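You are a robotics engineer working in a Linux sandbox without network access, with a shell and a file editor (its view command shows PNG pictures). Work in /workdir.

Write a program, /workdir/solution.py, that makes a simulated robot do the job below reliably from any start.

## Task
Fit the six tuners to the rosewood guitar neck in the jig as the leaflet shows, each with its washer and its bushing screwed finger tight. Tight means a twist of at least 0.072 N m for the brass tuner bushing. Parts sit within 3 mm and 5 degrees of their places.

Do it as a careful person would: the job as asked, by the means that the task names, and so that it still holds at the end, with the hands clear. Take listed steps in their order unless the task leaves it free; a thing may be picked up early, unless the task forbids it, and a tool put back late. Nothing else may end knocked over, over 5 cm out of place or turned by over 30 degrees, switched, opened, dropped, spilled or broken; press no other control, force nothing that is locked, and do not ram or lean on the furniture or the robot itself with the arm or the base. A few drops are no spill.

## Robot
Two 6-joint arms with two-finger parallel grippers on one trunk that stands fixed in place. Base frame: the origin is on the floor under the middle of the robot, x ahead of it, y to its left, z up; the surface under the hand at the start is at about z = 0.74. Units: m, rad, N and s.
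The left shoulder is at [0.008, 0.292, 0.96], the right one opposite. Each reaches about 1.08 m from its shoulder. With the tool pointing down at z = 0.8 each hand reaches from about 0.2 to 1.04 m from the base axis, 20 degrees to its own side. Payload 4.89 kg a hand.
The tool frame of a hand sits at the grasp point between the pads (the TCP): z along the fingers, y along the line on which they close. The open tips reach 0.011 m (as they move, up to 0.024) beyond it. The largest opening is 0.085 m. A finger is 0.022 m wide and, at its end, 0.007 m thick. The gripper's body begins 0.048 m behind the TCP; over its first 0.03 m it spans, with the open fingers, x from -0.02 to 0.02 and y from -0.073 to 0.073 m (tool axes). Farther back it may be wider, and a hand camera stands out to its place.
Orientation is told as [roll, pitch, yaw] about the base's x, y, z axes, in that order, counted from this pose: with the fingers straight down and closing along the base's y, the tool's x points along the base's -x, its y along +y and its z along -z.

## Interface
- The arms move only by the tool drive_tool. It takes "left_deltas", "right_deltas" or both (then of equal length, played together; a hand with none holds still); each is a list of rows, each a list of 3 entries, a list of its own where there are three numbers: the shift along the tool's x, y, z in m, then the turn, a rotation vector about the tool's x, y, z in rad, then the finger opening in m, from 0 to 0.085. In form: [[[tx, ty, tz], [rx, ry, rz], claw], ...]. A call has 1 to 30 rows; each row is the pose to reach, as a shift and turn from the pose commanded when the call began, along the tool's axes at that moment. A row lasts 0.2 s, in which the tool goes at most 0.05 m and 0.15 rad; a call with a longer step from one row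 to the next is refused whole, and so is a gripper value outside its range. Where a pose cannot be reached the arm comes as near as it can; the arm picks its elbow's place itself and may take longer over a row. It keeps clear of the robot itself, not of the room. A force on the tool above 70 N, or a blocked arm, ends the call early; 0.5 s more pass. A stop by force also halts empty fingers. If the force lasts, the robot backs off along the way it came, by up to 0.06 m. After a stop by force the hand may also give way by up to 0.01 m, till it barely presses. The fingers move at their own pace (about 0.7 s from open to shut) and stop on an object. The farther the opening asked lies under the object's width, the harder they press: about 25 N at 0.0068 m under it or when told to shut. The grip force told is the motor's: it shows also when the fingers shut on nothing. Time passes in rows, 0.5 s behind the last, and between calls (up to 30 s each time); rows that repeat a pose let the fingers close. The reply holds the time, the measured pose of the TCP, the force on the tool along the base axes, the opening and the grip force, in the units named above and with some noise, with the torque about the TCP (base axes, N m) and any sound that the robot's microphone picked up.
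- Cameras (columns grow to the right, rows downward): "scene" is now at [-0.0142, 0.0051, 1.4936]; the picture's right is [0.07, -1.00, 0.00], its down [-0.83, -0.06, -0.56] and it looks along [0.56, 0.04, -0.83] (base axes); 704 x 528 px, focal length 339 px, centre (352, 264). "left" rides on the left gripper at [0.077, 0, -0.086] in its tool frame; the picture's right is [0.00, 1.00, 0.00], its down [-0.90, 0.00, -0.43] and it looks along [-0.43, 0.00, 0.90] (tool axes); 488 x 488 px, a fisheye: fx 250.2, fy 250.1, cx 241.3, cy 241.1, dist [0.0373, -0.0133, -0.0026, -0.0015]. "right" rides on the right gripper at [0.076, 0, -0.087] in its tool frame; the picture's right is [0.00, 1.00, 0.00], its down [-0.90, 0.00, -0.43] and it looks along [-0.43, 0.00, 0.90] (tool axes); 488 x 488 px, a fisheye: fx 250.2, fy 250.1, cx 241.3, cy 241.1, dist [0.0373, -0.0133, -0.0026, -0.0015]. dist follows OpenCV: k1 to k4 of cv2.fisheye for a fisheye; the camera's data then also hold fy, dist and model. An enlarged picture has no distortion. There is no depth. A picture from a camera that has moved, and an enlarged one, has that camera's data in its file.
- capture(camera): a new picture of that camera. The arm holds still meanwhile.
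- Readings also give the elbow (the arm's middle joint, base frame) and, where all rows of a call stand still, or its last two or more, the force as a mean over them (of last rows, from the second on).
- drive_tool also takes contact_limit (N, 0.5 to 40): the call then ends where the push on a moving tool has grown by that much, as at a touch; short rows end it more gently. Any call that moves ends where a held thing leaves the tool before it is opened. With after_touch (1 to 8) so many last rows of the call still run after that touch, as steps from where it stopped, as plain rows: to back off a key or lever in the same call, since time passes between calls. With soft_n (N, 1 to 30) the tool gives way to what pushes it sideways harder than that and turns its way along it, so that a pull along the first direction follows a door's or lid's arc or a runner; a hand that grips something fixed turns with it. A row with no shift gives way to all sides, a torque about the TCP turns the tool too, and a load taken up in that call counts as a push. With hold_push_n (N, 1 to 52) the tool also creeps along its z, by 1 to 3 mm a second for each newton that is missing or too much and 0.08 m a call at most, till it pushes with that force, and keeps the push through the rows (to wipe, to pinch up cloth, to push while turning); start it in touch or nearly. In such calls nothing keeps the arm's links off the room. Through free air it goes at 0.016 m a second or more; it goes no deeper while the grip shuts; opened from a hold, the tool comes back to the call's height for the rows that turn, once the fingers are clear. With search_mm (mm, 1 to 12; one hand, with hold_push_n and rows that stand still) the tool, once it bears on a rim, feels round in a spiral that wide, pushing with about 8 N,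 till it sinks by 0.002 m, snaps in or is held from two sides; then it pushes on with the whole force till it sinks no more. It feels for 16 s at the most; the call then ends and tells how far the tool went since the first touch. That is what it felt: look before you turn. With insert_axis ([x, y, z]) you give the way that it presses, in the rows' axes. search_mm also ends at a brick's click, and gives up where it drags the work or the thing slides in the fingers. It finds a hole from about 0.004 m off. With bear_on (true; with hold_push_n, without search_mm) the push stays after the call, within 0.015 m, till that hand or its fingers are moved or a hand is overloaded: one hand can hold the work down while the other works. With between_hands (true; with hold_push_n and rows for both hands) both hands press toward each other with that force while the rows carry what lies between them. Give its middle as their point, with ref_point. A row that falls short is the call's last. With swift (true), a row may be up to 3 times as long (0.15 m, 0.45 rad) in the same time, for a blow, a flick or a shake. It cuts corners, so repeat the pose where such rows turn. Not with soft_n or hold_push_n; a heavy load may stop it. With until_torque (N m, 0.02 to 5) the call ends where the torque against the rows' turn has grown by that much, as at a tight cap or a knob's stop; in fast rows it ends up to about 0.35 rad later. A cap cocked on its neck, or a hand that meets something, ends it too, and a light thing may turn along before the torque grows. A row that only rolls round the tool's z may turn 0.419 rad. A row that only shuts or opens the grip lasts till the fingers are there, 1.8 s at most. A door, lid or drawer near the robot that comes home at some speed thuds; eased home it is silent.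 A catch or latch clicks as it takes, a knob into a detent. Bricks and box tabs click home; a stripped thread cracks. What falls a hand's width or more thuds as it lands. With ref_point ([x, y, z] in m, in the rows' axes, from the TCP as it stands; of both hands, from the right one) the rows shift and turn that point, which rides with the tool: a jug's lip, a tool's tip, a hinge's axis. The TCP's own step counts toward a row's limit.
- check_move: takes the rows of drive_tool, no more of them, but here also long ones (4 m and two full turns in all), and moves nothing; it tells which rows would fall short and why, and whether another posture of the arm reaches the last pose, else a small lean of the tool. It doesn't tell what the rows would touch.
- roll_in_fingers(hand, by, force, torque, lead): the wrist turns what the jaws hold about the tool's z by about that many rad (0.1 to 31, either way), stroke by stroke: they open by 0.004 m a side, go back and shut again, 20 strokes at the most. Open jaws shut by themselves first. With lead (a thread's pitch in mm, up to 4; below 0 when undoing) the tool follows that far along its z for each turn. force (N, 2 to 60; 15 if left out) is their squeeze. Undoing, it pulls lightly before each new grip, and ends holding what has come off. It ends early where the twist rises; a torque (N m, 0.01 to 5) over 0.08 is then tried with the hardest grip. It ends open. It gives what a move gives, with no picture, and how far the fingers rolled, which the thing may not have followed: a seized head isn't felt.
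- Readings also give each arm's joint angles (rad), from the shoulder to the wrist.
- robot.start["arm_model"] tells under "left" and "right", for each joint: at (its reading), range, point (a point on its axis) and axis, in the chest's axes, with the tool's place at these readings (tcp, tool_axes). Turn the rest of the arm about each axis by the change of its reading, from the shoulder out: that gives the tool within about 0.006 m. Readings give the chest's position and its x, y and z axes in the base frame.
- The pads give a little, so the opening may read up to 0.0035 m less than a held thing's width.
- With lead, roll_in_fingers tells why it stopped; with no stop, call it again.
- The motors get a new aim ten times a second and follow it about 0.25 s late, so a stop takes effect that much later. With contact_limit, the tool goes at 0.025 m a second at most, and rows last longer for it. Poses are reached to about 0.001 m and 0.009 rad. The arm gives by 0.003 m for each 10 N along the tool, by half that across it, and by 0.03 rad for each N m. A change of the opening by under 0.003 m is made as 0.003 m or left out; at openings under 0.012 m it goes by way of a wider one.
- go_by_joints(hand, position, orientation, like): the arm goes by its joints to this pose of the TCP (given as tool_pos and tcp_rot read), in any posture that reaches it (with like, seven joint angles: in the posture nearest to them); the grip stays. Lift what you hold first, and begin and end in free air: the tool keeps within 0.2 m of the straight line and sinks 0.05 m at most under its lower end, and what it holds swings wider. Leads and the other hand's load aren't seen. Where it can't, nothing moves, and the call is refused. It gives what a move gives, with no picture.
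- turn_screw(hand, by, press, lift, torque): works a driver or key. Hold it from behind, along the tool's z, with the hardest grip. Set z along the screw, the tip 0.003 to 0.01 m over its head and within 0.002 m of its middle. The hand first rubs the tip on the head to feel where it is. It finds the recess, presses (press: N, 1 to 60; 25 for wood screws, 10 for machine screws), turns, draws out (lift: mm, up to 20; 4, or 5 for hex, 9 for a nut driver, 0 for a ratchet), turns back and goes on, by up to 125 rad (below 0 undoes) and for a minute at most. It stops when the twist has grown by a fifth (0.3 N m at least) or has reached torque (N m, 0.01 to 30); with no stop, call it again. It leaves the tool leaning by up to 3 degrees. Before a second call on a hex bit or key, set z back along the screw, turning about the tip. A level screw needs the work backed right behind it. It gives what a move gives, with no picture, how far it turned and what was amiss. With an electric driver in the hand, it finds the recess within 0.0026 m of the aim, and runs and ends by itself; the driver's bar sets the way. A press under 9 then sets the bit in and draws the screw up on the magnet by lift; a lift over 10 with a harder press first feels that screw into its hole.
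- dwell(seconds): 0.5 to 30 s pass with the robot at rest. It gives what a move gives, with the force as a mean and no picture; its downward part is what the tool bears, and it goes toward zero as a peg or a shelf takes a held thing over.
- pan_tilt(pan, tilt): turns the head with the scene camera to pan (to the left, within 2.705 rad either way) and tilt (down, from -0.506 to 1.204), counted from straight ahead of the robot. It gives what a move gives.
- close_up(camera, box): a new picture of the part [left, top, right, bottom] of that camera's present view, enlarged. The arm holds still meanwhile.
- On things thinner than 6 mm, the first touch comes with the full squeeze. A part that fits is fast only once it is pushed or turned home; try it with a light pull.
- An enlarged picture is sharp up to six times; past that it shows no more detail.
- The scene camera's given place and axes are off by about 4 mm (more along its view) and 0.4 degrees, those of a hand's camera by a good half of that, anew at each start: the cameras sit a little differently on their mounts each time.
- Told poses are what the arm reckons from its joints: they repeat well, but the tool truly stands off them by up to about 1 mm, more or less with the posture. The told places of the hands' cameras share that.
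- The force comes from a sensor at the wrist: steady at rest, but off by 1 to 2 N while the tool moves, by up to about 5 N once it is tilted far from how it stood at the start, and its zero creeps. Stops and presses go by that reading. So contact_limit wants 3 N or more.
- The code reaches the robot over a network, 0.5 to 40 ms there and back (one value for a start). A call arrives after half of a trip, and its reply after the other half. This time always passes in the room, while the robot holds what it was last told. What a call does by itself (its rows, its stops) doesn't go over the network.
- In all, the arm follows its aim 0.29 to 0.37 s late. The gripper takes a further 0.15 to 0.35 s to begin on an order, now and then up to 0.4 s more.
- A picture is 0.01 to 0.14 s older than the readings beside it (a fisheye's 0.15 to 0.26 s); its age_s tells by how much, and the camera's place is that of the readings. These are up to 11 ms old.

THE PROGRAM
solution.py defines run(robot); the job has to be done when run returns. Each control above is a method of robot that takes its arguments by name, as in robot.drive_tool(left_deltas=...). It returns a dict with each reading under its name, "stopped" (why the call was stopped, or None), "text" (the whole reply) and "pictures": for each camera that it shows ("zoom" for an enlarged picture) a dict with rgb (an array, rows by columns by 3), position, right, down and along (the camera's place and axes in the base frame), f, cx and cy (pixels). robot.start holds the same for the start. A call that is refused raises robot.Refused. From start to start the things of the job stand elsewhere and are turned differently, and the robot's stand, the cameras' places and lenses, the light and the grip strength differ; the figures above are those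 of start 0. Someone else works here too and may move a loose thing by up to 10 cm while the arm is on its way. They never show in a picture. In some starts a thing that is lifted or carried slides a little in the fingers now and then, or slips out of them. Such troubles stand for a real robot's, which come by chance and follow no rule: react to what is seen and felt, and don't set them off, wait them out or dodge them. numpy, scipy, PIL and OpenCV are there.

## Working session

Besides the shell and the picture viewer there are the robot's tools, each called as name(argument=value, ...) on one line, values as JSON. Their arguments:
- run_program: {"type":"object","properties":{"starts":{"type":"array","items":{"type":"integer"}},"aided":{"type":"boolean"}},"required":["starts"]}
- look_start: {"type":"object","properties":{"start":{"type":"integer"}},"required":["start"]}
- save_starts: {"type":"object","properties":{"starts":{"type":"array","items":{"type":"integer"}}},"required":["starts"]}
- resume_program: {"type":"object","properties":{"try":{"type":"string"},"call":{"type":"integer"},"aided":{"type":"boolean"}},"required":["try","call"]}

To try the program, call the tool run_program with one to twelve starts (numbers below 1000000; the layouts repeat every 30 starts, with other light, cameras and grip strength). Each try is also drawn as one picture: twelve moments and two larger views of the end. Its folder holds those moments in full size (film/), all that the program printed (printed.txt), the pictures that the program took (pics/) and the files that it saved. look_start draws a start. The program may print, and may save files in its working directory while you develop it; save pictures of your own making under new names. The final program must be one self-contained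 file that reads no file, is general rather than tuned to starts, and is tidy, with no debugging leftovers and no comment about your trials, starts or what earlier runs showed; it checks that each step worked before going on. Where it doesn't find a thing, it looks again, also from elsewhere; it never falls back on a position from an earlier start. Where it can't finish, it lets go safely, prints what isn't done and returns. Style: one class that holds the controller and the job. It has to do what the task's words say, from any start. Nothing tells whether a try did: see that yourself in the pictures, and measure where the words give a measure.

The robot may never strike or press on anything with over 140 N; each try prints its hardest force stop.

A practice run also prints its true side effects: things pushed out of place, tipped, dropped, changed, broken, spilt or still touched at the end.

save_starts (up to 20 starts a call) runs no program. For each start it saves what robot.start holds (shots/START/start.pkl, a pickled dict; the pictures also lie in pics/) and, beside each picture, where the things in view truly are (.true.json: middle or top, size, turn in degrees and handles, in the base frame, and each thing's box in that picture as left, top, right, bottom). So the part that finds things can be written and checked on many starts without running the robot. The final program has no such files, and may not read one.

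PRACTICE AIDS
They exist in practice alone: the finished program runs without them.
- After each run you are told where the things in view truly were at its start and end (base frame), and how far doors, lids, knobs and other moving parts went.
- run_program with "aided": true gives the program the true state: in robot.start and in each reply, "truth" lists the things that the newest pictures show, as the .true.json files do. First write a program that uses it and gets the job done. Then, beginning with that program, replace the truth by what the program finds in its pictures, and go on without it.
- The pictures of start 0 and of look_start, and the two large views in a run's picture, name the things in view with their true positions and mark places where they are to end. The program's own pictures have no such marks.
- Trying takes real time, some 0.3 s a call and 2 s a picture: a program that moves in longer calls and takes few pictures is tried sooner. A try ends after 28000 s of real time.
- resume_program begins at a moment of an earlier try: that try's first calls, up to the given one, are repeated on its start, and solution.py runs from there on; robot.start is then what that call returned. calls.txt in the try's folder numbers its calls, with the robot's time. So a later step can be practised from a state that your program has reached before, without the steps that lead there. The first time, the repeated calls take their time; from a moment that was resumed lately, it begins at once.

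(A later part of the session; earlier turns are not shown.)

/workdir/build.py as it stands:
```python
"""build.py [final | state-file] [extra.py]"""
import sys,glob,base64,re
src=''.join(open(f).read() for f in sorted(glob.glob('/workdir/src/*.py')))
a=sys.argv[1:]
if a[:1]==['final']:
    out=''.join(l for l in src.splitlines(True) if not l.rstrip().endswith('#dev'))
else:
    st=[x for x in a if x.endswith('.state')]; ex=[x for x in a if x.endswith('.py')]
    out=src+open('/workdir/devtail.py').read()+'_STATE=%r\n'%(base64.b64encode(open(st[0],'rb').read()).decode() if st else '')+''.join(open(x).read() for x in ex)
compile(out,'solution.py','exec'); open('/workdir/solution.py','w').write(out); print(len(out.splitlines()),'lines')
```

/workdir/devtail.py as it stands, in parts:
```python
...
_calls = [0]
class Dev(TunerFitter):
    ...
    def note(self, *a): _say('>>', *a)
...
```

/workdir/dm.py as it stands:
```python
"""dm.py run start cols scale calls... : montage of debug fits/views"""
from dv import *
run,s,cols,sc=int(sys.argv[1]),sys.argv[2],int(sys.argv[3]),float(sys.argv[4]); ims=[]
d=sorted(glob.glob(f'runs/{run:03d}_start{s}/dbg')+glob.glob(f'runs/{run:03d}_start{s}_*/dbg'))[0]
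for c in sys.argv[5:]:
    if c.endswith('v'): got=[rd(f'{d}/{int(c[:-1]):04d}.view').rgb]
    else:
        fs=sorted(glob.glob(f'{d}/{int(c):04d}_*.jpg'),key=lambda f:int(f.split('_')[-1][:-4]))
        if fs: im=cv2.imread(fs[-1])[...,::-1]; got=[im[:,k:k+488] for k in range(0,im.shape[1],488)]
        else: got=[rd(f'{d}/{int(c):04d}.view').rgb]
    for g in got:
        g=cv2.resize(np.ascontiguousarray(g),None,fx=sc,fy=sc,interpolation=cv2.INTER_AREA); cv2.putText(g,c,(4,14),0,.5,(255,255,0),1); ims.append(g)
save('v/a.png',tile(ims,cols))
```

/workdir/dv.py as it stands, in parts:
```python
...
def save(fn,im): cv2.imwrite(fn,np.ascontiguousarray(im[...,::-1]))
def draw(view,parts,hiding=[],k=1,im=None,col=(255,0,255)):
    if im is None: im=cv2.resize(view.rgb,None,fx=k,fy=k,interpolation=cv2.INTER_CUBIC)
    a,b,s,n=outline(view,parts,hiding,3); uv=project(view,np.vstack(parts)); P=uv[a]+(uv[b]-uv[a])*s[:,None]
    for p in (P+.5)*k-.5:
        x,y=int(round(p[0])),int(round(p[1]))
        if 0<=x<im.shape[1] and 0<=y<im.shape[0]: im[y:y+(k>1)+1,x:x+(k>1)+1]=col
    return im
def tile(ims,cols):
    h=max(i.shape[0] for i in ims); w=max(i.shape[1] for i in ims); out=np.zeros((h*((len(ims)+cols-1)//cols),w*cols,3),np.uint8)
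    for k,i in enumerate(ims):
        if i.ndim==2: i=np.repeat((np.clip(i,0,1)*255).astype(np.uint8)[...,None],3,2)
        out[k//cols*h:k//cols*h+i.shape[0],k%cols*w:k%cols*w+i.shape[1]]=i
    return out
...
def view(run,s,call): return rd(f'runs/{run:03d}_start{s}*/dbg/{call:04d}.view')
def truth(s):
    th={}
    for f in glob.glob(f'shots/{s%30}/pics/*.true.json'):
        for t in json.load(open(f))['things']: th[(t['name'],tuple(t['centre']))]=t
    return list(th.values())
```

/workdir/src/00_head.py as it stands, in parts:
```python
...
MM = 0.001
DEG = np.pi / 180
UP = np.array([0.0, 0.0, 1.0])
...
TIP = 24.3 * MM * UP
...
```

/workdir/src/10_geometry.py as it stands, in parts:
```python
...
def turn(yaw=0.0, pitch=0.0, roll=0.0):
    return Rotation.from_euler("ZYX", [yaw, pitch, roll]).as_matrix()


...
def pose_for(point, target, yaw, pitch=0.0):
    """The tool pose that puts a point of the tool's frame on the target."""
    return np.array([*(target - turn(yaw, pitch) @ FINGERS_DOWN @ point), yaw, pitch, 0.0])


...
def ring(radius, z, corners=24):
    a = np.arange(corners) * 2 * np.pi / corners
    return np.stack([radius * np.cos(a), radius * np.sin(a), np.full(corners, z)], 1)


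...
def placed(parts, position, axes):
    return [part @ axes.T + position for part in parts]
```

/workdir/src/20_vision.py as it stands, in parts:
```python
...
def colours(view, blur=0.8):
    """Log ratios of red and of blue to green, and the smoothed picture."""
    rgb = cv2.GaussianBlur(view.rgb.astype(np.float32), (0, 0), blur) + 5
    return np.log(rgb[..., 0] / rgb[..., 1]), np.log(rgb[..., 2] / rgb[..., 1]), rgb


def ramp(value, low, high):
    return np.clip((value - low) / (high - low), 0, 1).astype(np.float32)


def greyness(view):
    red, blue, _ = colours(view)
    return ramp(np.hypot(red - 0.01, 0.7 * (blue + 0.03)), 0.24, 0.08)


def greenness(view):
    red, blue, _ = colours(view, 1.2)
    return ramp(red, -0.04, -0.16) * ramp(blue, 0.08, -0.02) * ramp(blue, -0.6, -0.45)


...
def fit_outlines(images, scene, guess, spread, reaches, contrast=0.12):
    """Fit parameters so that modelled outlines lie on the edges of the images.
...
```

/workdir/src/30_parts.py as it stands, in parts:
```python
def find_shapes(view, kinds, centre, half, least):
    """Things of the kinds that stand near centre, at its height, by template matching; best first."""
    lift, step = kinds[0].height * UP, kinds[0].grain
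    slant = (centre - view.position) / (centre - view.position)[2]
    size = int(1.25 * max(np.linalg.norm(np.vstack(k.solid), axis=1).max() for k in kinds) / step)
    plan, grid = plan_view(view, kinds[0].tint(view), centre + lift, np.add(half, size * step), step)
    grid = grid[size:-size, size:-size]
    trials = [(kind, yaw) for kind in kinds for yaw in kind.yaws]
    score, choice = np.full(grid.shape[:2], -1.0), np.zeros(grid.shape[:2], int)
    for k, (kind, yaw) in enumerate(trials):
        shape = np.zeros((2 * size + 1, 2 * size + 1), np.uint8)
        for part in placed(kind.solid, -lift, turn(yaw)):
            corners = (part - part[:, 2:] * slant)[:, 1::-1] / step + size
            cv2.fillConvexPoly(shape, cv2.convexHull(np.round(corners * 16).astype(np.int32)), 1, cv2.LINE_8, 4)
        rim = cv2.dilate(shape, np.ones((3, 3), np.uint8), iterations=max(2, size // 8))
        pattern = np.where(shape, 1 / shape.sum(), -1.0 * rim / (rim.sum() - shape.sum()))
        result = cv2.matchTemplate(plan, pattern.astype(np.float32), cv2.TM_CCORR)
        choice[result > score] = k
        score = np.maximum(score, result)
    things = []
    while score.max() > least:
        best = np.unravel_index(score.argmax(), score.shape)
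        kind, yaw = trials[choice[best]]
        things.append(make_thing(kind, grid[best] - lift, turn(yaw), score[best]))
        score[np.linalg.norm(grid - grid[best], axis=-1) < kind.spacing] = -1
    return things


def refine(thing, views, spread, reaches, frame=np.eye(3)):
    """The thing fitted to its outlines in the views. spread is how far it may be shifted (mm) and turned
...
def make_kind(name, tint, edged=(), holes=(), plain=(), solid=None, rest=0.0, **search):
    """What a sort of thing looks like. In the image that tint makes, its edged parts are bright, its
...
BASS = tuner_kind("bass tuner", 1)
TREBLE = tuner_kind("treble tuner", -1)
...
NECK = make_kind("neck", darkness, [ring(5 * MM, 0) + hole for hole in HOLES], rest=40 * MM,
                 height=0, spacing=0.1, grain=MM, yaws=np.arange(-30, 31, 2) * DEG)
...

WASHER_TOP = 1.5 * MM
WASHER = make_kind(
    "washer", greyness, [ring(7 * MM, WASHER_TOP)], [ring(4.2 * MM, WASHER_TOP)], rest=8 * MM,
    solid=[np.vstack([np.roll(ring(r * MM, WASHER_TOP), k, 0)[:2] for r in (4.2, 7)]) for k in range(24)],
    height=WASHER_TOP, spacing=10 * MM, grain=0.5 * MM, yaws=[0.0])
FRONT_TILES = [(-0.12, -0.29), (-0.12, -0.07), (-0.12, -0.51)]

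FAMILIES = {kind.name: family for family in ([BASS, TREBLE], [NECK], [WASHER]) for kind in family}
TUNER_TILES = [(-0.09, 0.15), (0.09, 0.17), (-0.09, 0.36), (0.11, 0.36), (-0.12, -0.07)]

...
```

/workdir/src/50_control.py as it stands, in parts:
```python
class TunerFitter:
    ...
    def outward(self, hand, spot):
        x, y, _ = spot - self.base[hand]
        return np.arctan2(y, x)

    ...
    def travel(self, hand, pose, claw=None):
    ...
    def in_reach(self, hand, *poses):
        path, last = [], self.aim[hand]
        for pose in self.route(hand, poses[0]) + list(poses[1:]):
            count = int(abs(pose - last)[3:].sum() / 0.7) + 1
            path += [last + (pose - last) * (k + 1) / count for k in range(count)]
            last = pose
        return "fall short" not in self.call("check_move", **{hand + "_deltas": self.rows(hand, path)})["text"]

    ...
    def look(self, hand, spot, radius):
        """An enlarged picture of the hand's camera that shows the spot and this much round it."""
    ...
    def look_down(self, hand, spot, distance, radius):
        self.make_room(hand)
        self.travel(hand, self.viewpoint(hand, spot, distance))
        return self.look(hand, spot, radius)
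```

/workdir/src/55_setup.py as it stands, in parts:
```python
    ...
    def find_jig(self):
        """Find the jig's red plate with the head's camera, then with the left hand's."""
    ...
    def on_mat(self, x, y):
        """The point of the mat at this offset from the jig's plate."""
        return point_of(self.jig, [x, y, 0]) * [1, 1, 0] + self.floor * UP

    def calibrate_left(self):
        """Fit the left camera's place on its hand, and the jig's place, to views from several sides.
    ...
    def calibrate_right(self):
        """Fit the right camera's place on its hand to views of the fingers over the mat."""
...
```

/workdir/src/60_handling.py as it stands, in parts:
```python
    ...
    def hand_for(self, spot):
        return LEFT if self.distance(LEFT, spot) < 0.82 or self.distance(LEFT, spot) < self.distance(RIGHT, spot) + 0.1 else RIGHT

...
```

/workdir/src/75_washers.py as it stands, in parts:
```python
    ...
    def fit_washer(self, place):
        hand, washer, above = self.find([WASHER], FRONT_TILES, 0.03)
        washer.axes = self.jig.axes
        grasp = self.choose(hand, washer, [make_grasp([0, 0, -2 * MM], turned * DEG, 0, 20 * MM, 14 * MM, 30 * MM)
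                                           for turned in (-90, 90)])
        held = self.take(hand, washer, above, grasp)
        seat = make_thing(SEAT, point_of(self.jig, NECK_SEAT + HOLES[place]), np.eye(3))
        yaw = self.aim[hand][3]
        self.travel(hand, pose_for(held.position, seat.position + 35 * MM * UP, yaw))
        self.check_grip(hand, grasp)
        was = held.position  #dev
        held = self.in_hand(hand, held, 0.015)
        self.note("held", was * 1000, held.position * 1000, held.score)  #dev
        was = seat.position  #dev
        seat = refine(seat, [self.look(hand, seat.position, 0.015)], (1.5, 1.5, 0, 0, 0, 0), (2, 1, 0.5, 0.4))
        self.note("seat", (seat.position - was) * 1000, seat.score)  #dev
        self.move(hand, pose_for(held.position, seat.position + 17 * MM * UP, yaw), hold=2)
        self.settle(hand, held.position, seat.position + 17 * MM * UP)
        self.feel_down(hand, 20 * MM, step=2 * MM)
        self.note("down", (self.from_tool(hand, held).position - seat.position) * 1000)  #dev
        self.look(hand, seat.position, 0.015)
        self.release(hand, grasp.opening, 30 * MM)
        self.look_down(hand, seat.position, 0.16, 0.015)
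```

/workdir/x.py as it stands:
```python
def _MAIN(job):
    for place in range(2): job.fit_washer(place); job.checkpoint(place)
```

View /workdir/v/a.png

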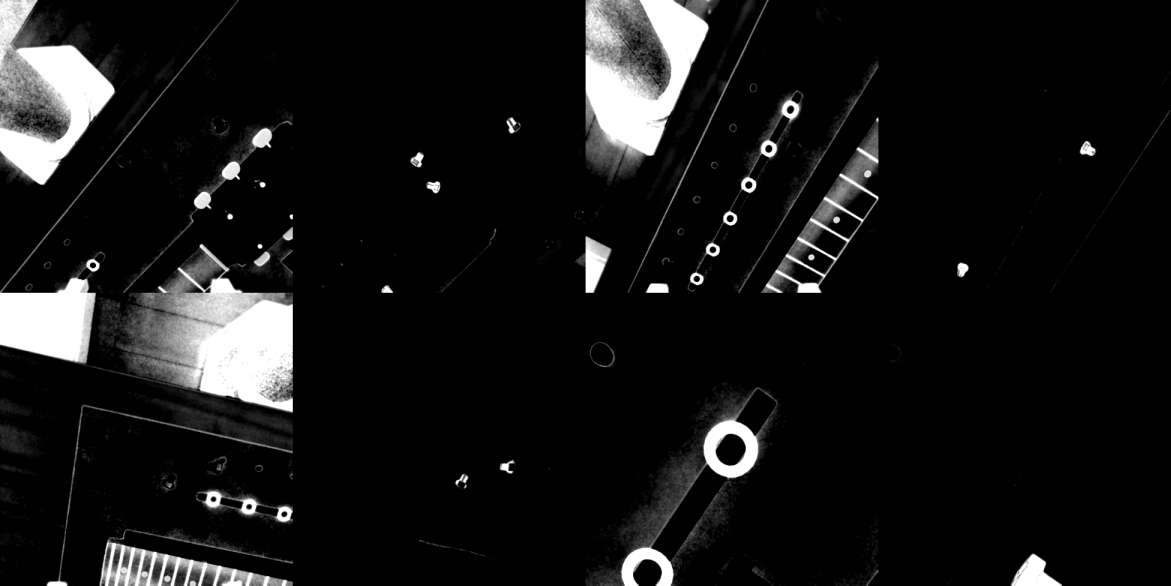

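```bash
cd /workdir && python3 - <<'E'
p='src/20_vision.py'; s=open(p).read()
s=s.replace('''def greenness(view):''','''def silveriness(view):
    """Greyness without the haze that glare spreads round a shiny thing."""
    grey, light = greyness(view), colours(view, 0.6)[2].mean(-1)
    return grey * ramp(light / (cv2.dilate(light * grey, np.ones((13, 13), np.uint8)) + 1), 0.35, 0.8)


def greenness(view):''')
open(p,'w').write(s)
p='src/30_parts.py'; s=open(p).read()
s=s.replace('"washer", greyness','"washer", silveriness').replace('iterations=max(2, size // 8)','iterations=max(int(2 * MM / step), 2, size // 8)')
s=s.replace('''    size = int(1.25 * max(np.linalg.norm(np.vstack(k.solid), axis=1).max() for k in kinds) / step)
''','''    size = int((1.2 * max(np.linalg.norm(np.vstack(k.solid), axis=1).max() for k in kinds) + 2 * MM) / step)
''')
open(p,'w').write(s)
E
cat > t.py <<'E'
from dv import *
ims=[]
for c,y in ((238,.08),(240,-.14),(243,-.25),(246,-.05),(249,-.05),(251,-.05)):
    v=view(14,0,c)
    f=find_shapes(v,[WASHER],np.array([.37,y,.757]),0.135,0.25)
    print([(t.position.round(3).tolist(),round(float(t.score),2)) for t in f])
    if c>245:
        for sp in ((2,2,0,0,0,0),(2,2,3,0,0,0)):
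            t=refine(f[0],[v],sp,(2,1,.5,.4)); print('   ',t.position*1000,t.score)
        ims+=[draw(v,placed(WASHER.edged,t.position,t.axes),im=draw(v,placed(WASHER.holes,t.position,t.axes)))]
save('v/a.png',tile(ims,3))
E
python3 t.py
```

```text
[([0.394, -0.05, 0.757], 0.72), ([0.44, 0.158, 0.757], 0.34), ([0.44, 0.104, 0.757], 0.33), ([0.44, 0.206, 0.757], 0.33)]
[([0.394, -0.094, 0.757], 0.76), ([0.394, -0.138, 0.757], 0.75), ([0.394, -0.05, 0.757], 0.74), ([0.394, -0.27, 0.757], 0.73), ([0.394, -0.226, 0.757], 0.73), ([0.394, -0.182, 0.757], 0.73)]
[([0.391, -0.183, 0.757], 0.69), ([0.392, -0.227, 0.757], 0.67), ([0.392, -0.271, 0.757], 0.66), ([0.476, -0.272, 0.757], 0.29), ([0.477, -0.254, 0.757], 0.28), ([0.477, -0.289, 0.757], 0.27), ([0.478, -0.172, 0.757], 0.27)]
[([0.394, -0.05, 0.757], 0.71), ([0.394, -0.094, 0.757], 0.59)]
    [394.6235 -49.8841 757.    ] 0.4765970904490829
    [394.0133 -50.0722 775.6587] 1.0
[([0.394, -0.05, 0.757], 0.73), ([0.368, -0.078, 0.757], 0.3), ([0.414, -0.066, 0.757], 0.29), ([0.416, -0.078, 0.757], 0.27)]
    [394.4957 -49.5661 757.    ] 0.4795454545454546
    [393.8459 -43.8728 769.1692] 1.0
[([0.394, -0.05, 0.757], 0.7), ([0.412, -0.07, 0.757], 0.31), ([0.376, -0.07, 0.757], 0.3), ([0.411, -0.05, 0.757], 0.25)]
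    [393.1916 -50.238  757.    ] 0.5531057875768497
    [393.8444 -44.1327 766.8058] 1.0
```

```bash
cd /workdir && cat > t.py <<'E'
from dv import *
vs=[view(14,0,c) for c in (246,249,251)]
def scene(x): return [(v,[ring(r,0)+x[:3]],v.hand) for v in vs for r in x[3:5]]
ims=[s*silveriness(v) for v in vs for s in (1,-1)]
x,sh=fit_outlines(ims,scene,[.394,-.05,.7585,.007,.0042],[.002,.002,.002,.001,.001],np.array([2,1.5,1,.5,.4,.4])*MM)
print(x*1000,sh)
save('v/a.png',tile([draw(v,[ring(x[3],0)+x[:3]],im=draw(v,[ring(x[4],0)+x[:3]])) for v in vs],3))
E
python3 t.py
```

```text
[393.9303 -50.0656 758.8513   7.6786   4.529 ] [np.float64(1.0), np.float64(1.0), np.float64(1.0), np.float64(1.0), np.float64(1.0), np.float64(1.0)]
```

View /workdir/v/a.png

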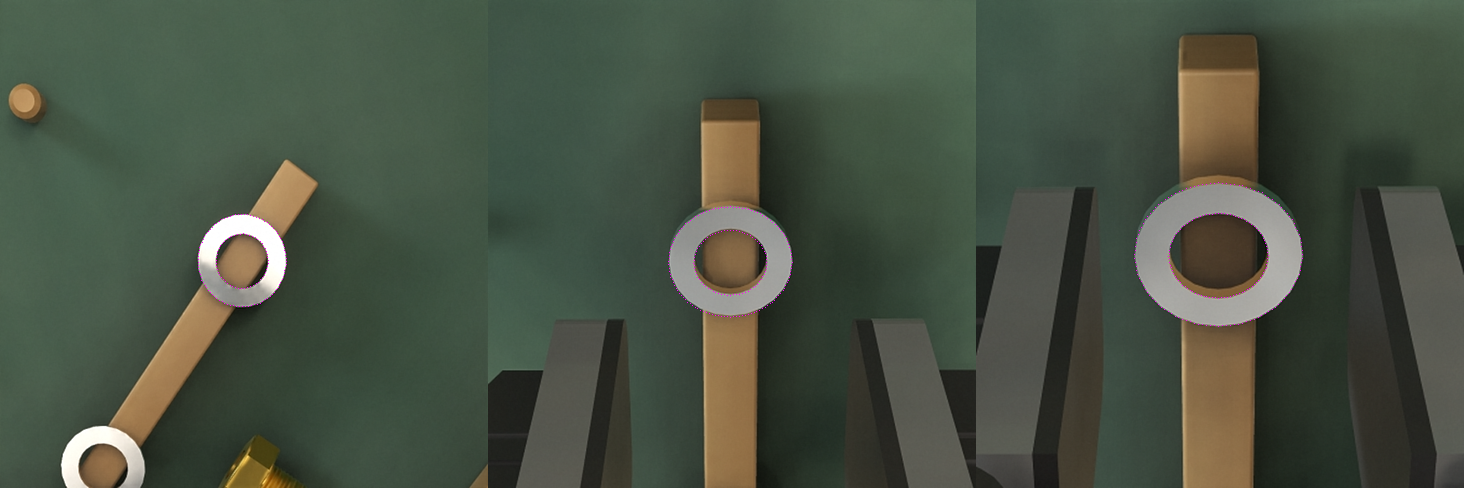

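```bash
cd /workdir && python3 - <<'E'
p='src/30_parts.py'; s=open(p).read()
s=s.replace('WASHER_TOP = 1.5 * MM','WASHER_TOP = 1.6 * MM').replace('[ring(7 * MM, WASHER_TOP)], [ring(4.2 * MM, WASHER_TOP)]','[ring(7.68 * MM, WASHER_TOP)], [ring(4.53 * MM, WASHER_TOP)]').replace('for r in (4.2, 7)','for r in (4.5, 7.7)')
open(p,'w').write(s)
E
sed -i 's/20 \* MM, 14 \* MM, 30 \* MM/21 * MM, 15 * MM, 30 * MM/' src/75_washers.py
python3 t.py >/dev/null; cat > t.py <<'E'
from dv import *
for c,y in ((238,.08),(240,-.14),(243,-.25),(246,-.05),(249,-.05),(251,-.05)):
    f=find_shapes(view(14,0,c),[WASHER],np.array([.37,y,.757]),0.135,0.25)
    print([round(float(t.score),2) for t in f])
E
python3 t.py; python3 build.py runs/013_start0/dbg/0235.state x.py
```

```text
[0.79, 0.38, 0.37, 0.37]
[0.85, 0.84, 0.83, 0.82, 0.82, 0.81]
[0.8, 0.79, 0.78, 0.28, 0.26, 0.26, 0.26]
[0.81, 0.57]
[0.82, 0.29, 0.27]
[0.76, 0.27, 0.26]
1013 lines
```

resume_program(try="013_start0", call=235)

```text
start 0: the program ran to its end; ended at 395 s after 56 calls; force stops 0; side effects: none; picture: runs/016_start0/film.png
truly, at the start (base frame, m): rosewood guitar neck middle [0.614, -0.071, 0.783], turned -90.0 degrees; bass side tuner middle [0.599, 0.339, 0.768], turned -39.0 degrees; tuner washer middle [0.394, -0.05, 0.758], turned -90.0 degrees; bass side tuner middle [0.4, 0.371, 0.768], turned -179.0 degrees; tuner washer middle [0.394, -0.094, 0.758], turned -90.0 degrees; bass side tuner middle [0.408, 0.252, 0.768], turned 21.0 degrees; tuner washer middle [0.394, -0.138, 0.758], turned -90.0 degrees; treble side tuner middle [0.346, 0.239, 0.768], turned -103.0 degrees; tuner washer middle [0.394, -0.182, 0.758], turned -90.0 degrees; treble side tuner middle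 [0.346, 0.345, 0.768], turned 105.0 degrees; tuner washer middle [0.394, -0.226, 0.758], turned -90.0 degrees; treble side tuner middle [0.347, 0.396, 0.768], turned -92.0 degrees; tuner washer middle [0.394, -0.27, 0.758], turned -90.0 degrees; brass tuner bushing middle [0.394, 0.18, 0.755], turned 171.0 degrees; brass tuner bushing middle [0.421, -0.08, 0.755], turned 1.0 degrees; brass tuner bushing middle [0.372, 0.068, 0.755], turned -153.0 degrees
truly, at the end (base frame, m): rosewood guitar neck middle [0.487, -0.071, 0.792], turned -90.0 degrees; bass side tuner middle [0.45, 0.196, 0.792], turned -90.0 degrees; tuner washer middle [0.462, 0.111, 0.799], turned -91.0 degrees; bass side tuner middle [0.45, 0.151, 0.792], turned -89.0 degrees; tuner washer middle [0.462, 0.155, 0.799], turned -91.0 degrees; bass side tuner middle [0.45, 0.108, 0.792], turned -91.0 degrees; tuner washer middle [0.394, -0.138, 0.758], turned -90.0 degrees; treble side tuner middle [0.523, 0.152, 0.792], turned -89.0 degrees; tuner washer middle [0.394, -0.182, 0.758], turned -90.0 degrees; treble side tuner middle [0.523, 0.108, 0.792], turned -89.0 degrees; tuner washer middle [0.394, -0.226, 0.758], turned -90.0 degrees; treble side tuner middle [0.523, 0.196, 0.792], turned -89.0 degrees; tuner washer middle [0.394, -0.27, 0.758], turned -90.0 degrees; brass tuner bushing middle [0.394, 0.18, 0.755], turned 171.0 degrees; brass tuner bushing middle [0.421, -0.08, 0.755], turned 1.0 degrees; brass tuner bushing middle [0.372, 0.068, 0.755], turned -154.0 degrees
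```

```bash
cd /workdir && sed -n 4,45p runs/016_start0/trace.txt | cut -c1-190; grep '>>' runs/016_start0/trace.txt | tail -5;  python3 dm.py 16 0 4 0.7 $(ls runs/016_start0/dbg/*.view | tail -n +3| sed 's/.*\/0*//; s/.view//' | sed '5,6d')
```

```text
238 332.5 drive_tool  l [ 429.   -97.   871.7 -953.   141.     0. ] w59.1 g0.0 F[-0.8, -0.6, 0.2] M[0.09, -0.13, 0.0] | 
239 332.5 close_up {'camera': 'left'}
   fit 0239_1 [ 0.16  0.24 -0.    0.    0.   -2.92] [1. 1.]
240 332.5 check_move  | every row is in reach
241 334.4 drive_tool  l [  394.5   -49.5   859.1 -1569.     -3.      0. ] w59.1 g0.1 F[-0.1, 0.1, 0.8] M[0.0, 0.01, 0.01] | 
242 336.1 drive_tool  l [  394.2   -49.7   809.3 -1569.     -3.      0. ] w21.3 g0.0 F[0.1, -0.6, 1.0] M[0.11, -0.01, 0.01] | 
243 336.1 close_up {'camera': 'left'}
   fit 0243_2 [-0.24 -0.01  0.42  0.   -0.   -7.32] [1.   1.   1.   0.91]
>> level 8.443651848102029
   fit 0243_3 [ 0.38 -0.23  0.   -0.    0.    2.68] [1. 1.]
>> take washer [394.0507 -50.0678 757.2   ] -0.25691593200050783 1.0
244 337.0 drive_tool  l [  395.1   -49.8   809.3 -1578.     -3.      0. ] w21.3 g0.0 F[0.1, -1.0, 0.7] M[0.14, 0.03, 0.02] | 
245 339.3 drive_tool {'contact_limit': 3.0} l [  394.5   -49.8   779.6 -1578.     -3.      0. ] w21.3 g0.1 F[0.2, -0.9, 0.8] M[0.13, 0.03, 0.0] | 
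246 340.6 drive_tool  l [  394.5   -49.8   779.6 -1578.     -3.      0. ] w14.3 g25.2 F[-0.2, -0.5, 1.2] M[0.08, -0.02, -0.01] | 
247 341.8 drive_tool  l [  394.5   -49.8   779.6 -1578.     -3.      0. ] w14.3 g25.1 F[0.1, -0.4, 1.0] M[0.07, 0.01, 0.0] | 
248 343.3 drive_tool  l [  394.6   -50.1   809.2 -1578.     -3.      0. ] w14.3 g25.0 F[0.0, -0.5, 0.1] M[0.05, 0.01, 0.0] | 
249 344.4 drive_tool  l [  394.5   -49.7   858.8 -1578.     -2.      0. ] w14.3 g24.8 F[0.5, -0.4, 0.3] M[0.05, 0.07, 0.0] | 
250 346.6 drive_tool  l [  463.5   111.6   854.9 -1578.     -2.      0. ] w14.3 g25.2 F[0.1, -0.5, 0.1] M[0.05, 0.01, -0.01] | 
251 346.6 close_up {'camera': 'left'}
   fit 0251_4 [-0.09  0.08  0.08 -6.57  5.85  4.26] [0.97 1.  ]
>> held [-0.2038  0.     22.4007] [-0.2946  0.0772 22.4828] 0.9859154929577465
252 346.6 close_up {'camera': 'left'}
   fit 0252_5 [-0.37  0.36  0.   -0.    0.   -0.  ] [0.98]
>> seat [-0.3723  0.3609  0.    ] 0.975609756097561
253 348.0 drive_tool  l [  463.    111.4   837.  -1578.     -3.      0. ] w14.3 g24.3 F[0.1, -0.5, 0.5] M[0.1, 0.0, 0.02] | 
254 349.2 drive_tool  l [  463.2   111.2   837.1 -1577.     12.    -25. ] w14.3 g24.7 F[-0.1, -0.7, 0.5] M[0.11, -0.03, 0.02] | 
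255 351.8 drive_tool {'contact_limit': 3.0} l [  463.2   111.2   822.8 -1577.     12.    -25. ] w14.3 g24.9 F[-0.2, -0.5, 1.0] M[0.08, -0.04, 0.01] | stopped in row 10 (left hand): TOUCH
>> down [ 0.1184 -0.116   2.7204]
256 351.8 close_up {'camera': 'left'}
257 353.1 drive_tool  l [  463.2   111.2   822.8 -1577.     12.    -25. ] w20.7 g0.0 F[-0.1, -0.3, 0.5] M[0.06, 0.0, 0.01] | 
258 354.3 drive_tool  l [  463.2   111.2   822.8 -1577.     12.    -25. ] w20.7 g0.0 F[0.1, -0.3, 0.8] M[0.06, 0.03, 0.01] | 
259 355.4 drive_tool  l [  463.    111.2   852.3 -1577.     12.    -25. ] w20.7 g0.1 F[-0.3, -0.6, 0.1] M[0.09, -0.04, 0.0] | 
260 358.3 drive_tool  l [ 511.1   76.3  861.6 -656.   143.     2. ] w20.7 g0.0 F[-0.5, -0.1, -0.1] M[0.01, -0.08, -0.01] | 
261 358.3 close_up {'camera': 'left'}
== checkpoint 261 0
262 360.8 drive_tool  l [ 427.1 -143.1  871.6 -990.   138.     2. ] w20.7 g0.1 F[0.0, -0.6, 0.7] M[0.08, -0.01, -0.02] | 
263 360.8 close_up {'camera': 'left'}
   fit 0263_6 [-0.22  0.18  0.    0.    0.    0.51] [1. 1.]
264 360.8 check_move  | every row is in reach
265 362.7 drive_tool  l [  393.9   -93.7   859.4 -1573.      2.      2. ] w20.7 g0.1 F[-0.1, -0.9, 0.3] M[0.14, -0.03, 0.02] | 
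266 364.4 drive_tool  l [  394.3   -93.9   809.4 -1571.      2.      2. ] w20.7 g0.0 F[0.1, -0.4, 1.2] M[0.05, 0.0, 0.0] | 
267 364.4 close_up {'camera': 'left'}
>> level 7.906763586232324
>> take washer [394.0115 -93.8264 757.2   ] 0.3278264726944245 1.0
>> held [ 0.1336  0.004  21.6995] [-0.1256  0.0518 21.818 ] 1.0
>> seat [-0.5869  0.2815  0.    ] 1.0
>> down [-0.1772  0.1993  3.0875]
```

View /workdir/v/a.png

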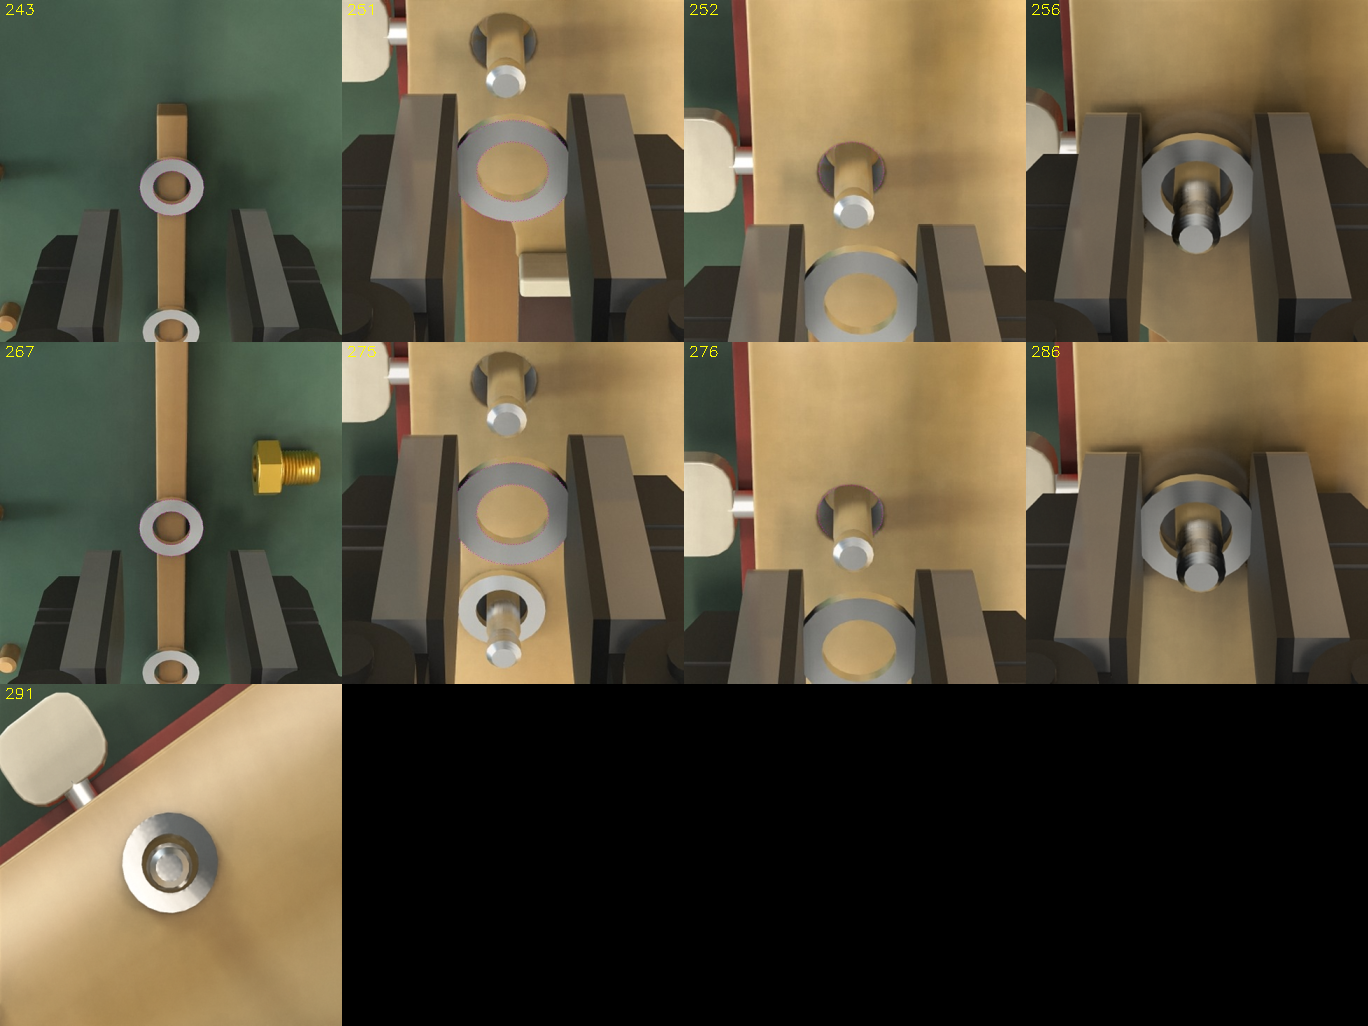

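```bash
cd /workdir && cat > t.py <<'E'
from dv import *
for s in range(30):
    th=truth(s); N=[t for t in th if 'neck' in t['name']][0]['centre']; P=np.array(N)+[-.127,.224,0]
    b=[t for t in th if 'bushing' in t['name']]
    odd=[(np.round((np.array(t['centre'])-P)[:2]*1000).astype(int).tolist(),t['tilt'],t['foot_top_z']) for t in b if t['tilt']!=90 or t['foot_top_z']!=[.749,.761]]
    print(s,len(b),N[:2],odd)
E
python3 t.py
```

```text
0 3 [0.614, -0.071] []
1 3 [0.514, -0.071] []
2 3 [0.814, -0.021] []
3 3 [0.564, -0.021] []
4 3 [0.514, -0.071] [([-181, -338], 180, [0.74, 0.754])]
5 3 [0.514, -0.021] []
6 3 [0.714, -0.021] []
7 3 [0.614, -0.021] []
8 3 [0.514, -0.021] [([-138, -291], 0, [0.749, 0.763])]
9 3 [0.514, -0.071] []
10 3 [0.564, -0.071] []
11 3 [0.514, -0.021] []
12 3 [0.614, -0.021] []
13 3 [0.564, -0.021] [([-175, -277], 78, [0.738, 0.753])]
14 3 [0.514, -0.021] []
15 3 [0.564, -0.071] []
16 3 [0.514, -0.021] []
17 3 [0.614, -0.021] [([-176, -57], 90, [0.737, 0.755])]
18 3 [0.514, -0.021] [([-173, -74], 180, [0.74, 0.754])]
19 3 [0.514, -0.121] []
20 3 [0.514, -0.021] [([-172, -249], 77, [0.735, 0.756]), ([-181, -312], 90, [0.737, 0.755])]
21 3 [0.914, -0.021] [([-179, -63], 78, [0.738, 0.753])]
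22 3 [0.514, -0.071] []
23 3 [0.614, -0.021] [([-138, -291], 0, [0.749, 0.763])]
24 3 [0.514, -0.071] [([-138, -291], 0, [0.749, 0.763])]
25 3 [0.564, -0.021] [([-183, -110], 90, [0.74, 0.752])]
26 3 [0.514, -0.071] []
27 3 [0.714, -0.021] []
28 3 [0.514, -0.071] []
29 3 [0.614, -0.121] []
```

```bash
cd /workdir && python3 - <<'E'
p='src/30_parts.py'; s=open(p).read()
s=s.replace('''FAMILIES = {kind.name: family for family in ([BASS, TREBLE], [NECK], [WASHER]) for kind in family}
''','''HEAD_HEIGHT = 5 * MM
THREAD_LENGTH = 9 * MM
BUSHING = [np.vstack([ring(6.93 * MM, z, 6) for z in (0, HEAD_HEIGHT)]) @ turn(30 * DEG),
           np.vstack([ring(4 * MM, z) for z in (-THREAD_LENGTH, 0)])]


def bushing_kind(name, tipped, yaws):
    """A bushing at rest, with its origin on the ground under its head. Its axis, from the thread to
    the head, is tipped from upright toward +x by so many degrees."""
    axes = turn(0, tipped * DEG)
    middle = axes @ UP * HEAD_HEIGHT / 2
    shoulder = -middle * [1, 1, 0] - np.vstack(placed(BUSHING, 0, axes))[:, 2].min() * UP
    return make_kind(name, brassiness, placed(BUSHING, shoulder, axes), head=shoulder + middle, frame=axes,
                     height=6 * MM, spacing=11 * MM, grain=0.5 * MM, yaws=np.arange(*yaws) * DEG)


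FLAT = bushing_kind("bushing", 90, (0, 360, 10))
TILTED = bushing_kind("tilted bushing", 77.5, (0, 360, 10))
UPRIGHT = bushing_kind("upright bushing", 0, (0, 60, 10))
UPENDED = bushing_kind("upended bushing", 180, (0, 60, 10))
BUSHINGS = [FLAT, TILTED, UPRIGHT, UPENDED]

FAMILIES = {kind.name: family for family in ([BASS, TREBLE], [NECK], [WASHER], BUSHINGS) for kind in family}
''')
open(p,'w').write(s)
E
cat > x.py <<'E'
def _MAIN(job):
    job.find_jig(); job.calibrate_left(); job.calibrate_right()
    out=[]
    for t in FRONT_TILES:
        spot=job.on_mat(*t); view=job.look_down(job.hand_for(spot),spot,0.33,0.15)
        f=[b for b in find_shapes(view,BUSHINGS,spot,0.135,0.3) if all(np.linalg.norm(b.position-o.position)>0.012 for o in out)]
        job.note('tile',_calls[0],[(b.kind.name,(b.position*1000).round().tolist(),round(float(b.score),2)) for b in f]); out+=f
    for b in out[:7]:
        h=job.hand_for(b.position); c=b.position+5*MM*UP
        try:
            job.look_down(h,c,0.18,0.035); a=_calls[0]
            p=pose_for(TIP,c+0.03*UP,job.outward(h,c)+1.2)
            if not job.in_reach(h,p): p=pose_for(TIP,c+0.03*UP,job.outward(h,c),0.4)
            job.travel(h,p,24*MM); job.look(h,c,0.03); job.note('pair',a,_calls[0],*b.position)
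        except RuntimeError as e: job.note('X',e)
E
python3 build.py x.py; python3 - <<'E'
import os; os.chdir('/workdir')
from dv import *
for k in BUSHINGS: print(k.name,k.head*1000,np.ptp(np.vstack(k.solid),axis=0)*1000)
E
```

```text
1048 lines
bushing [0.     0.     6.0016] [14.     13.86   12.0031]
tilted bushing [0.     0.     6.4004] [15.8329 13.86   12.8008]
upright bushing [ 0.   0.  11.5] [12.0031 13.86   14.    ]
upended bushing [0.  0.  2.5] [12.0031 13.86   14.    ]
```

run_program(starts=[4,8,20,17])

```text
start 4: the program crashed; ended at 76 s after 50 calls; force stops 0; side effects: none; picture: runs/017_start4/film.png
truly, at the start (base frame, m): rosewood guitar neck middle [0.514, -0.071, 0.783], turned -90.0 degrees; bass side tuner middle [0.525, 0.294, 0.768], turned -8.0 degrees; tuner washer middle [0.294, -0.05, 0.758], turned -90.0 degrees; bass side tuner middle [0.387, 0.394, 0.768], turned 177.0 degrees; tuner washer middle [0.294, -0.094, 0.758], turned -90.0 degrees; bass side tuner middle [0.289, 0.253, 0.768], turned 160.0 degrees; tuner washer middle [0.294, -0.138, 0.758], turned -90.0 degrees; treble side tuner middle [0.435, 0.386, 0.768], turned -90.0 degrees; tuner washer middle [0.294, -0.182, 0.758], turned -90.0 degrees; treble side tuner middle [0.421, 0.31, 0.768], turned -23.0 degrees; tuner washer middle [0.294, -0.226, 0.758], turned -90.0 degrees; treble side tuner middle [0.237, 0.373, 0.768], turned 106.0 degrees; tuner washer middle [0.294, -0.27, 0.758], turned -90.0 degrees; brass tuner bushing middle [0.206, -0.185, 0.747], turned 172.0 degrees; brass tuner bushing middle [0.235, -0.016, 0.755], turned -97.0 degrees; brass tuner bushing middle [0.254, 0.025, 0.755], turned 26.0 degrees
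truly, at the end (base frame, m): rosewood guitar neck middle [0.514, -0.071, 0.783], turned -90.0 degrees; bass side tuner middle [0.525, 0.294, 0.768], turned -8.0 degrees; tuner washer middle [0.294, -0.05, 0.758], turned -90.0 degrees; bass side tuner middle [0.387, 0.394, 0.768], turned 177.0 degrees; tuner washer middle [0.294, -0.094, 0.758], turned -90.0 degrees; bass side tuner middle [0.289, 0.253, 0.768], turned 159.0 degrees; tuner washer middle [0.294, -0.138, 0.758], turned -90.0 degrees; treble side tuner middle [0.435, 0.386, 0.768], turned -90.0 degrees; tuner washer middle [0.294, -0.182, 0.758], turned -90.0 degrees; treble side tuner middle [0.421, 0.31, 0.768], turned -23.0 degrees; tuner washer middle [0.294, -0.226, 0.758], turned -90.0 degrees; treble side tuner middle [0.237, 0.373, 0.768], turned 106.0 degrees; tuner washer middle [0.294, -0.27, 0.758], turned -90.0 degrees; brass tuner bushing middle [0.206, -0.185, 0.747], turned 172.0 degrees; brass tuner bushing middle [0.235, -0.016, 0.755], turned -99.0 degrees; brass tuner bushing middle [0.254, 0.025, 0.755], turned 26.0 degrees
Traceback (most recent call last):
  File "solution.py", line 1030, in run
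    try: _MAIN(job)
         ~~~~~^^^^^
  File "solution.py", line 1038, in _MAIN
    spot=job.on_mat(*t); view=job.look_down(job.hand_for(spot),spot,0.33,0.15)
                              ~~~~~~~~~~~~~^^^^^^^^^^^^^^^^^^^^^^^^^^^^^^^^^^^
  File "solution.py", line 622, in look_down
    self.travel(hand, self.viewpoint(hand, spot, distance))
    ~~~~~~~~~~~^^^^^^^^^^^^^^^^^^^^^^^^^^^^^^^^^^^^^^^^^^^^
  File "solution.py", line 551, in travel
    self.move(hand, goal, hold=3)
    ~~~~~~~~~^^^^^^^^^^^^^^^^^^^^
  File "solution.py", line 529, in move
    raise RuntimeError(f"the {hand} arm was stopped on its way")
RuntimeError: the left arm was stopped on its way

start 8: the program crashed; ended at 76 s after 50 calls; force stops 0; side effects: none; picture: runs/017_start8/film.png
truly, at the start (base frame, m): rosewood guitar neck middle [0.514, -0.021, 0.783], turned -90.0 degrees; bass side tuner middle [0.413, 0.319, 0.768], turned 160.0 degrees; tuner washer middle [0.294, 0.0, 0.758], turned -90.0 degrees; bass side tuner middle [0.441, 0.377, 0.768], turned 66.0 degrees; tuner washer middle [0.294, -0.044, 0.758], turned -90.0 degrees; bass side tuner middle [0.243, 0.368, 0.768], turned -156.0 degrees; tuner washer middle [0.294, -0.088, 0.758], turned -90.0 degrees; treble side tuner middle [0.28, 0.297, 0.768], turned -159.0 degrees; tuner washer middle [0.294, -0.132, 0.758], turned -90.0 degrees; treble side tuner middle [0.518, 0.352, 0.768], turned 33.0 degrees; tuner washer middle [0.294, -0.176, 0.758], turned -90.0 degrees; treble side tuner middle [0.327, 0.389, 0.768], turned 178.0 degrees; tuner washer middle [0.294, -0.22, 0.758], turned -90.0 degrees; brass tuner bushing middle [0.281, 0.138, 0.755], turned -110.0 degrees; brass tuner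 bushing middle [0.239, -0.058, 0.755], turned -155.0 degrees; brass tuner bushing middle [0.249, -0.088, 0.756], turned -90.0 degrees
truly, at the end (base frame, m): rosewood guitar neck middle [0.514, -0.021, 0.783], turned -90.0 degrees; bass side tuner middle [0.413, 0.319, 0.768], turned 160.0 degrees; tuner washer middle [0.294, 0.0, 0.758], turned -90.0 degrees; bass side tuner middle [0.441, 0.377, 0.768], turned 65.0 degrees; tuner washer middle [0.294, -0.044, 0.758], turned -90.0 degrees; bass side tuner middle [0.243, 0.368, 0.768], turned -157.0 degrees; tuner washer middle [0.294, -0.088, 0.758], turned -90.0 degrees; treble side tuner middle [0.28, 0.297, 0.768], turned -159.0 degrees; tuner washer middle [0.294, -0.132, 0.758], turned -90.0 degrees; treble side tuner middle [0.518, 0.352, 0.768], turned 33.0 degrees; tuner washer middle [0.294, -0.176, 0.758], turned -90.0 degrees; treble side tuner middle [0.327, 0.389, 0.768], turned 178.0 degrees; tuner washer middle [0.294, -0.22, 0.758], turned -90.0 degrees; brass tuner bushing middle [0.281, 0.138, 0.755], turned -110.0 degrees; brass tuner bushing middle [0.239, -0.058, 0.755], turned -156.0 degrees; brass tuner bushing middle [0.249, -0.088, 0.756], turned -90.0 degrees
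Traceback (most recent call last):
  File "solution.py", line 1030, in run
    try: _MAIN(job)
         ~~~~~^^^^^
  File "solution.py", line 1038, in _MAIN
    spot=job.on_mat(*t); view=job.look_down(job.hand_for(spot),spot,0.33,0.15)
                              ~~~~~~~~~~~~~^^^^^^^^^^^^^^^^^^^^^^^^^^^^^^^^^^^
  File "solution.py", line 622, in look_down
    self.travel(hand, self.viewpoint(hand, spot, distance))
    ~~~~~~~~~~~^^^^^^^^^^^^^^^^^^^^^^^^^^^^^^^^^^^^^^^^^^^^
  File "solution.py", line 551, in travel
    self.move(hand, goal, hold=3)
    ~~~~~~~~~^^^^^^^^^^^^^^^^^^^^
  File "solution.py", line 529, in move
    raise RuntimeError(f"the {hand} arm was stopped on its way")
RuntimeError: the left arm was stopped on its way

start 20: the program crashed; ended at 69 s after 42 calls; force stops 0; side effects: none; picture: runs/017_start20/film.png
truly, at the start (base frame, m): rosewood guitar neck middle [0.514, -0.021, 0.783], turned -90.0 degrees; bass side tuner middle [0.515, 0.382, 0.768], turned 14.0 degrees; tuner washer middle [0.294, 0.0, 0.758], turned -90.0 degrees; bass side tuner middle [0.278, 0.407, 0.768], turned 140.0 degrees; tuner washer middle [0.294, -0.044, 0.758], turned -90.0 degrees; bass side tuner middle [0.254, 0.345, 0.768], turned 97.0 degrees; tuner washer middle [0.294, -0.088, 0.758], turned -90.0 degrees; treble side tuner middle [0.379, 0.375, 0.768], turned 144.0 degrees; tuner washer middle [0.294, -0.132, 0.758], turned -90.0 degrees; treble side tuner middle [0.366, 0.446, 0.768], turned -30.0 degrees; tuner washer middle [0.294, -0.176, 0.758], turned -90.0 degrees; treble side tuner middle [0.313, 0.339, 0.768], turned 32.0 degrees; tuner washer middle [0.294, -0.22, 0.758], turned -90.0 degrees; brass tuner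 bushing middle [0.215, -0.046, 0.745], turned 173.0 degrees; brass tuner bushing middle [0.206, -0.109, 0.746], turned 151.0 degrees; brass tuner bushing middle [0.273, -0.287, 0.755], turned -4.0 degrees
truly, at the end (base frame, m): rosewood guitar neck middle [0.514, -0.021, 0.783], turned -90.0 degrees; bass side tuner middle [0.515, 0.382, 0.768], turned 14.0 degrees; tuner washer middle [0.294, 0.0, 0.758], turned -90.0 degrees; bass side tuner middle [0.278, 0.407, 0.768], turned 140.0 degrees; tuner washer middle [0.294, -0.044, 0.758], turned -90.0 degrees; tuner washer middle [0.294, -0.088, 0.758], turned -90.0 degrees; treble side tuner middle [0.379, 0.375, 0.768], turned 144.0 degrees; tuner washer middle [0.294, -0.132, 0.758], turned -90.0 degrees; treble side tuner middle [0.366, 0.446, 0.768], turned -30.0 degrees; tuner washer middle [0.294, -0.176, 0.758], turned -90.0 degrees; treble side tuner middle [0.313, 0.339, 0.768], turned 32.0 degrees; tuner washer middle [0.294, -0.22, 0.758], turned -90.0 degrees; brass tuner bushing middle [0.254, 0.228, 0.755], turned -170.0 degrees; brass tuner bushing middle [0.215, -0.046, 0.745], turned 173.0 degrees; brass tuner bushing middle [0.206, -0.109, 0.746], turned 151.0 degrees; brass tuner bushing middle [0.245, 0.178, 0.755], turned 166.0 degrees
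Traceback (most recent call last):
  File "solution.py", line 1030, in run
    try: _MAIN(job)
         ~~~~~^^^^^
  File "solution.py", line 1038, in _MAIN
    spot=job.on_mat(*t); view=job.look_down(job.hand_for(spot),spot,0.33,0.15)
                              ~~~~~~~~~~~~~^^^^^^^^^^^^^^^^^^^^^^^^^^^^^^^^^^^
  File "solution.py", line 622, in look_down
    self.travel(hand, self.viewpoint(hand, spot, distance))
    ~~~~~~~~~~~^^^^^^^^^^^^^^^^^^^^^^^^^^^^^^^^^^^^^^^^^^^^
  File "solution.py", line 551, in travel
    self.move(hand, goal, hold=3)
    ~~~~~~~~~^^^^^^^^^^^^^^^^^^^^
  File "solution.py", line 529, in move
    raise RuntimeError(f"the {hand} arm was stopped on its way")
RuntimeError: the left arm was stopped on its way

start 17: the program ran to its end; ended at 147 s after 113 calls; force stops 0; side effects: none; picture: runs/017_start17/film.png
truly, at the start (base frame, m): rosewood guitar neck middle [0.614, -0.021, 0.783], turned -90.0 degrees; bass side tuner middle [0.373, 0.354, 0.768], turned 63.0 degrees; tuner washer middle [0.394, 0.0, 0.758], turned -90.0 degrees; bass side tuner middle [0.337, 0.3, 0.768], turned 52.0 degrees; tuner washer middle [0.394, -0.044, 0.758], turned -90.0 degrees; bass side tuner middle [0.467, 0.344, 0.768], turned -5.0 degrees; tuner washer middle [0.394, -0.088, 0.758], turned -90.0 degrees; treble side tuner middle [0.535, 0.436, 0.768], turned -90.0 degrees; tuner washer middle [0.394, -0.132, 0.758], turned -90.0 degrees; treble side tuner middle [0.47, 0.44, 0.768], turned -28.0 degrees; tuner washer middle [0.394, -0.176, 0.758], turned -90.0 degrees; treble side tuner middle [0.594, 0.373, 0.768], turned 129.0 degrees; tuner washer middle [0.394, -0.22, 0.758], turned -90.0 degrees; brass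 tuner bushing middle [0.357, 0.195, 0.755], turned 129.0 degrees; brass tuner bushing middle [0.393, 0.098, 0.755], turned 31.0 degrees; brass tuner bushing middle [0.311, 0.146, 0.746], turned 172.0 degrees
truly, at the end (base frame, m): rosewood guitar neck middle [0.614, -0.021, 0.783], turned -90.0 degrees; bass side tuner middle [0.373, 0.354, 0.768], turned 63.0 degrees; tuner washer middle [0.394, 0.0, 0.758], turned -90.0 degrees; bass side tuner middle [0.337, 0.3, 0.768], turned 52.0 degrees; tuner washer middle [0.394, -0.044, 0.758], turned -90.0 degrees; bass side tuner middle [0.467, 0.344, 0.768], turned -5.0 degrees; tuner washer middle [0.394, -0.088, 0.758], turned -90.0 degrees; treble side tuner middle [0.535, 0.436, 0.768], turned -90.0 degrees; tuner washer middle [0.394, -0.132, 0.758], turned -90.0 degrees; treble side tuner middle [0.47, 0.44, 0.768], turned -28.0 degrees; tuner washer middle [0.394, -0.176, 0.758], turned -90.0 degrees; treble side tuner middle [0.594, 0.373, 0.768], turned 129.0 degrees; tuner washer middle [0.394, -0.22, 0.758], turned -90.0 degrees; brass tuner bushing middle [0.357, 0.195, 0.755], turned 130.0 degrees; brass tuner bushing middle [0.393, 0.098, 0.755], turned 31.0 degrees; brass tuner bushing middle [0.311, 0.146, 0.746], turned 172.0 degrees
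```

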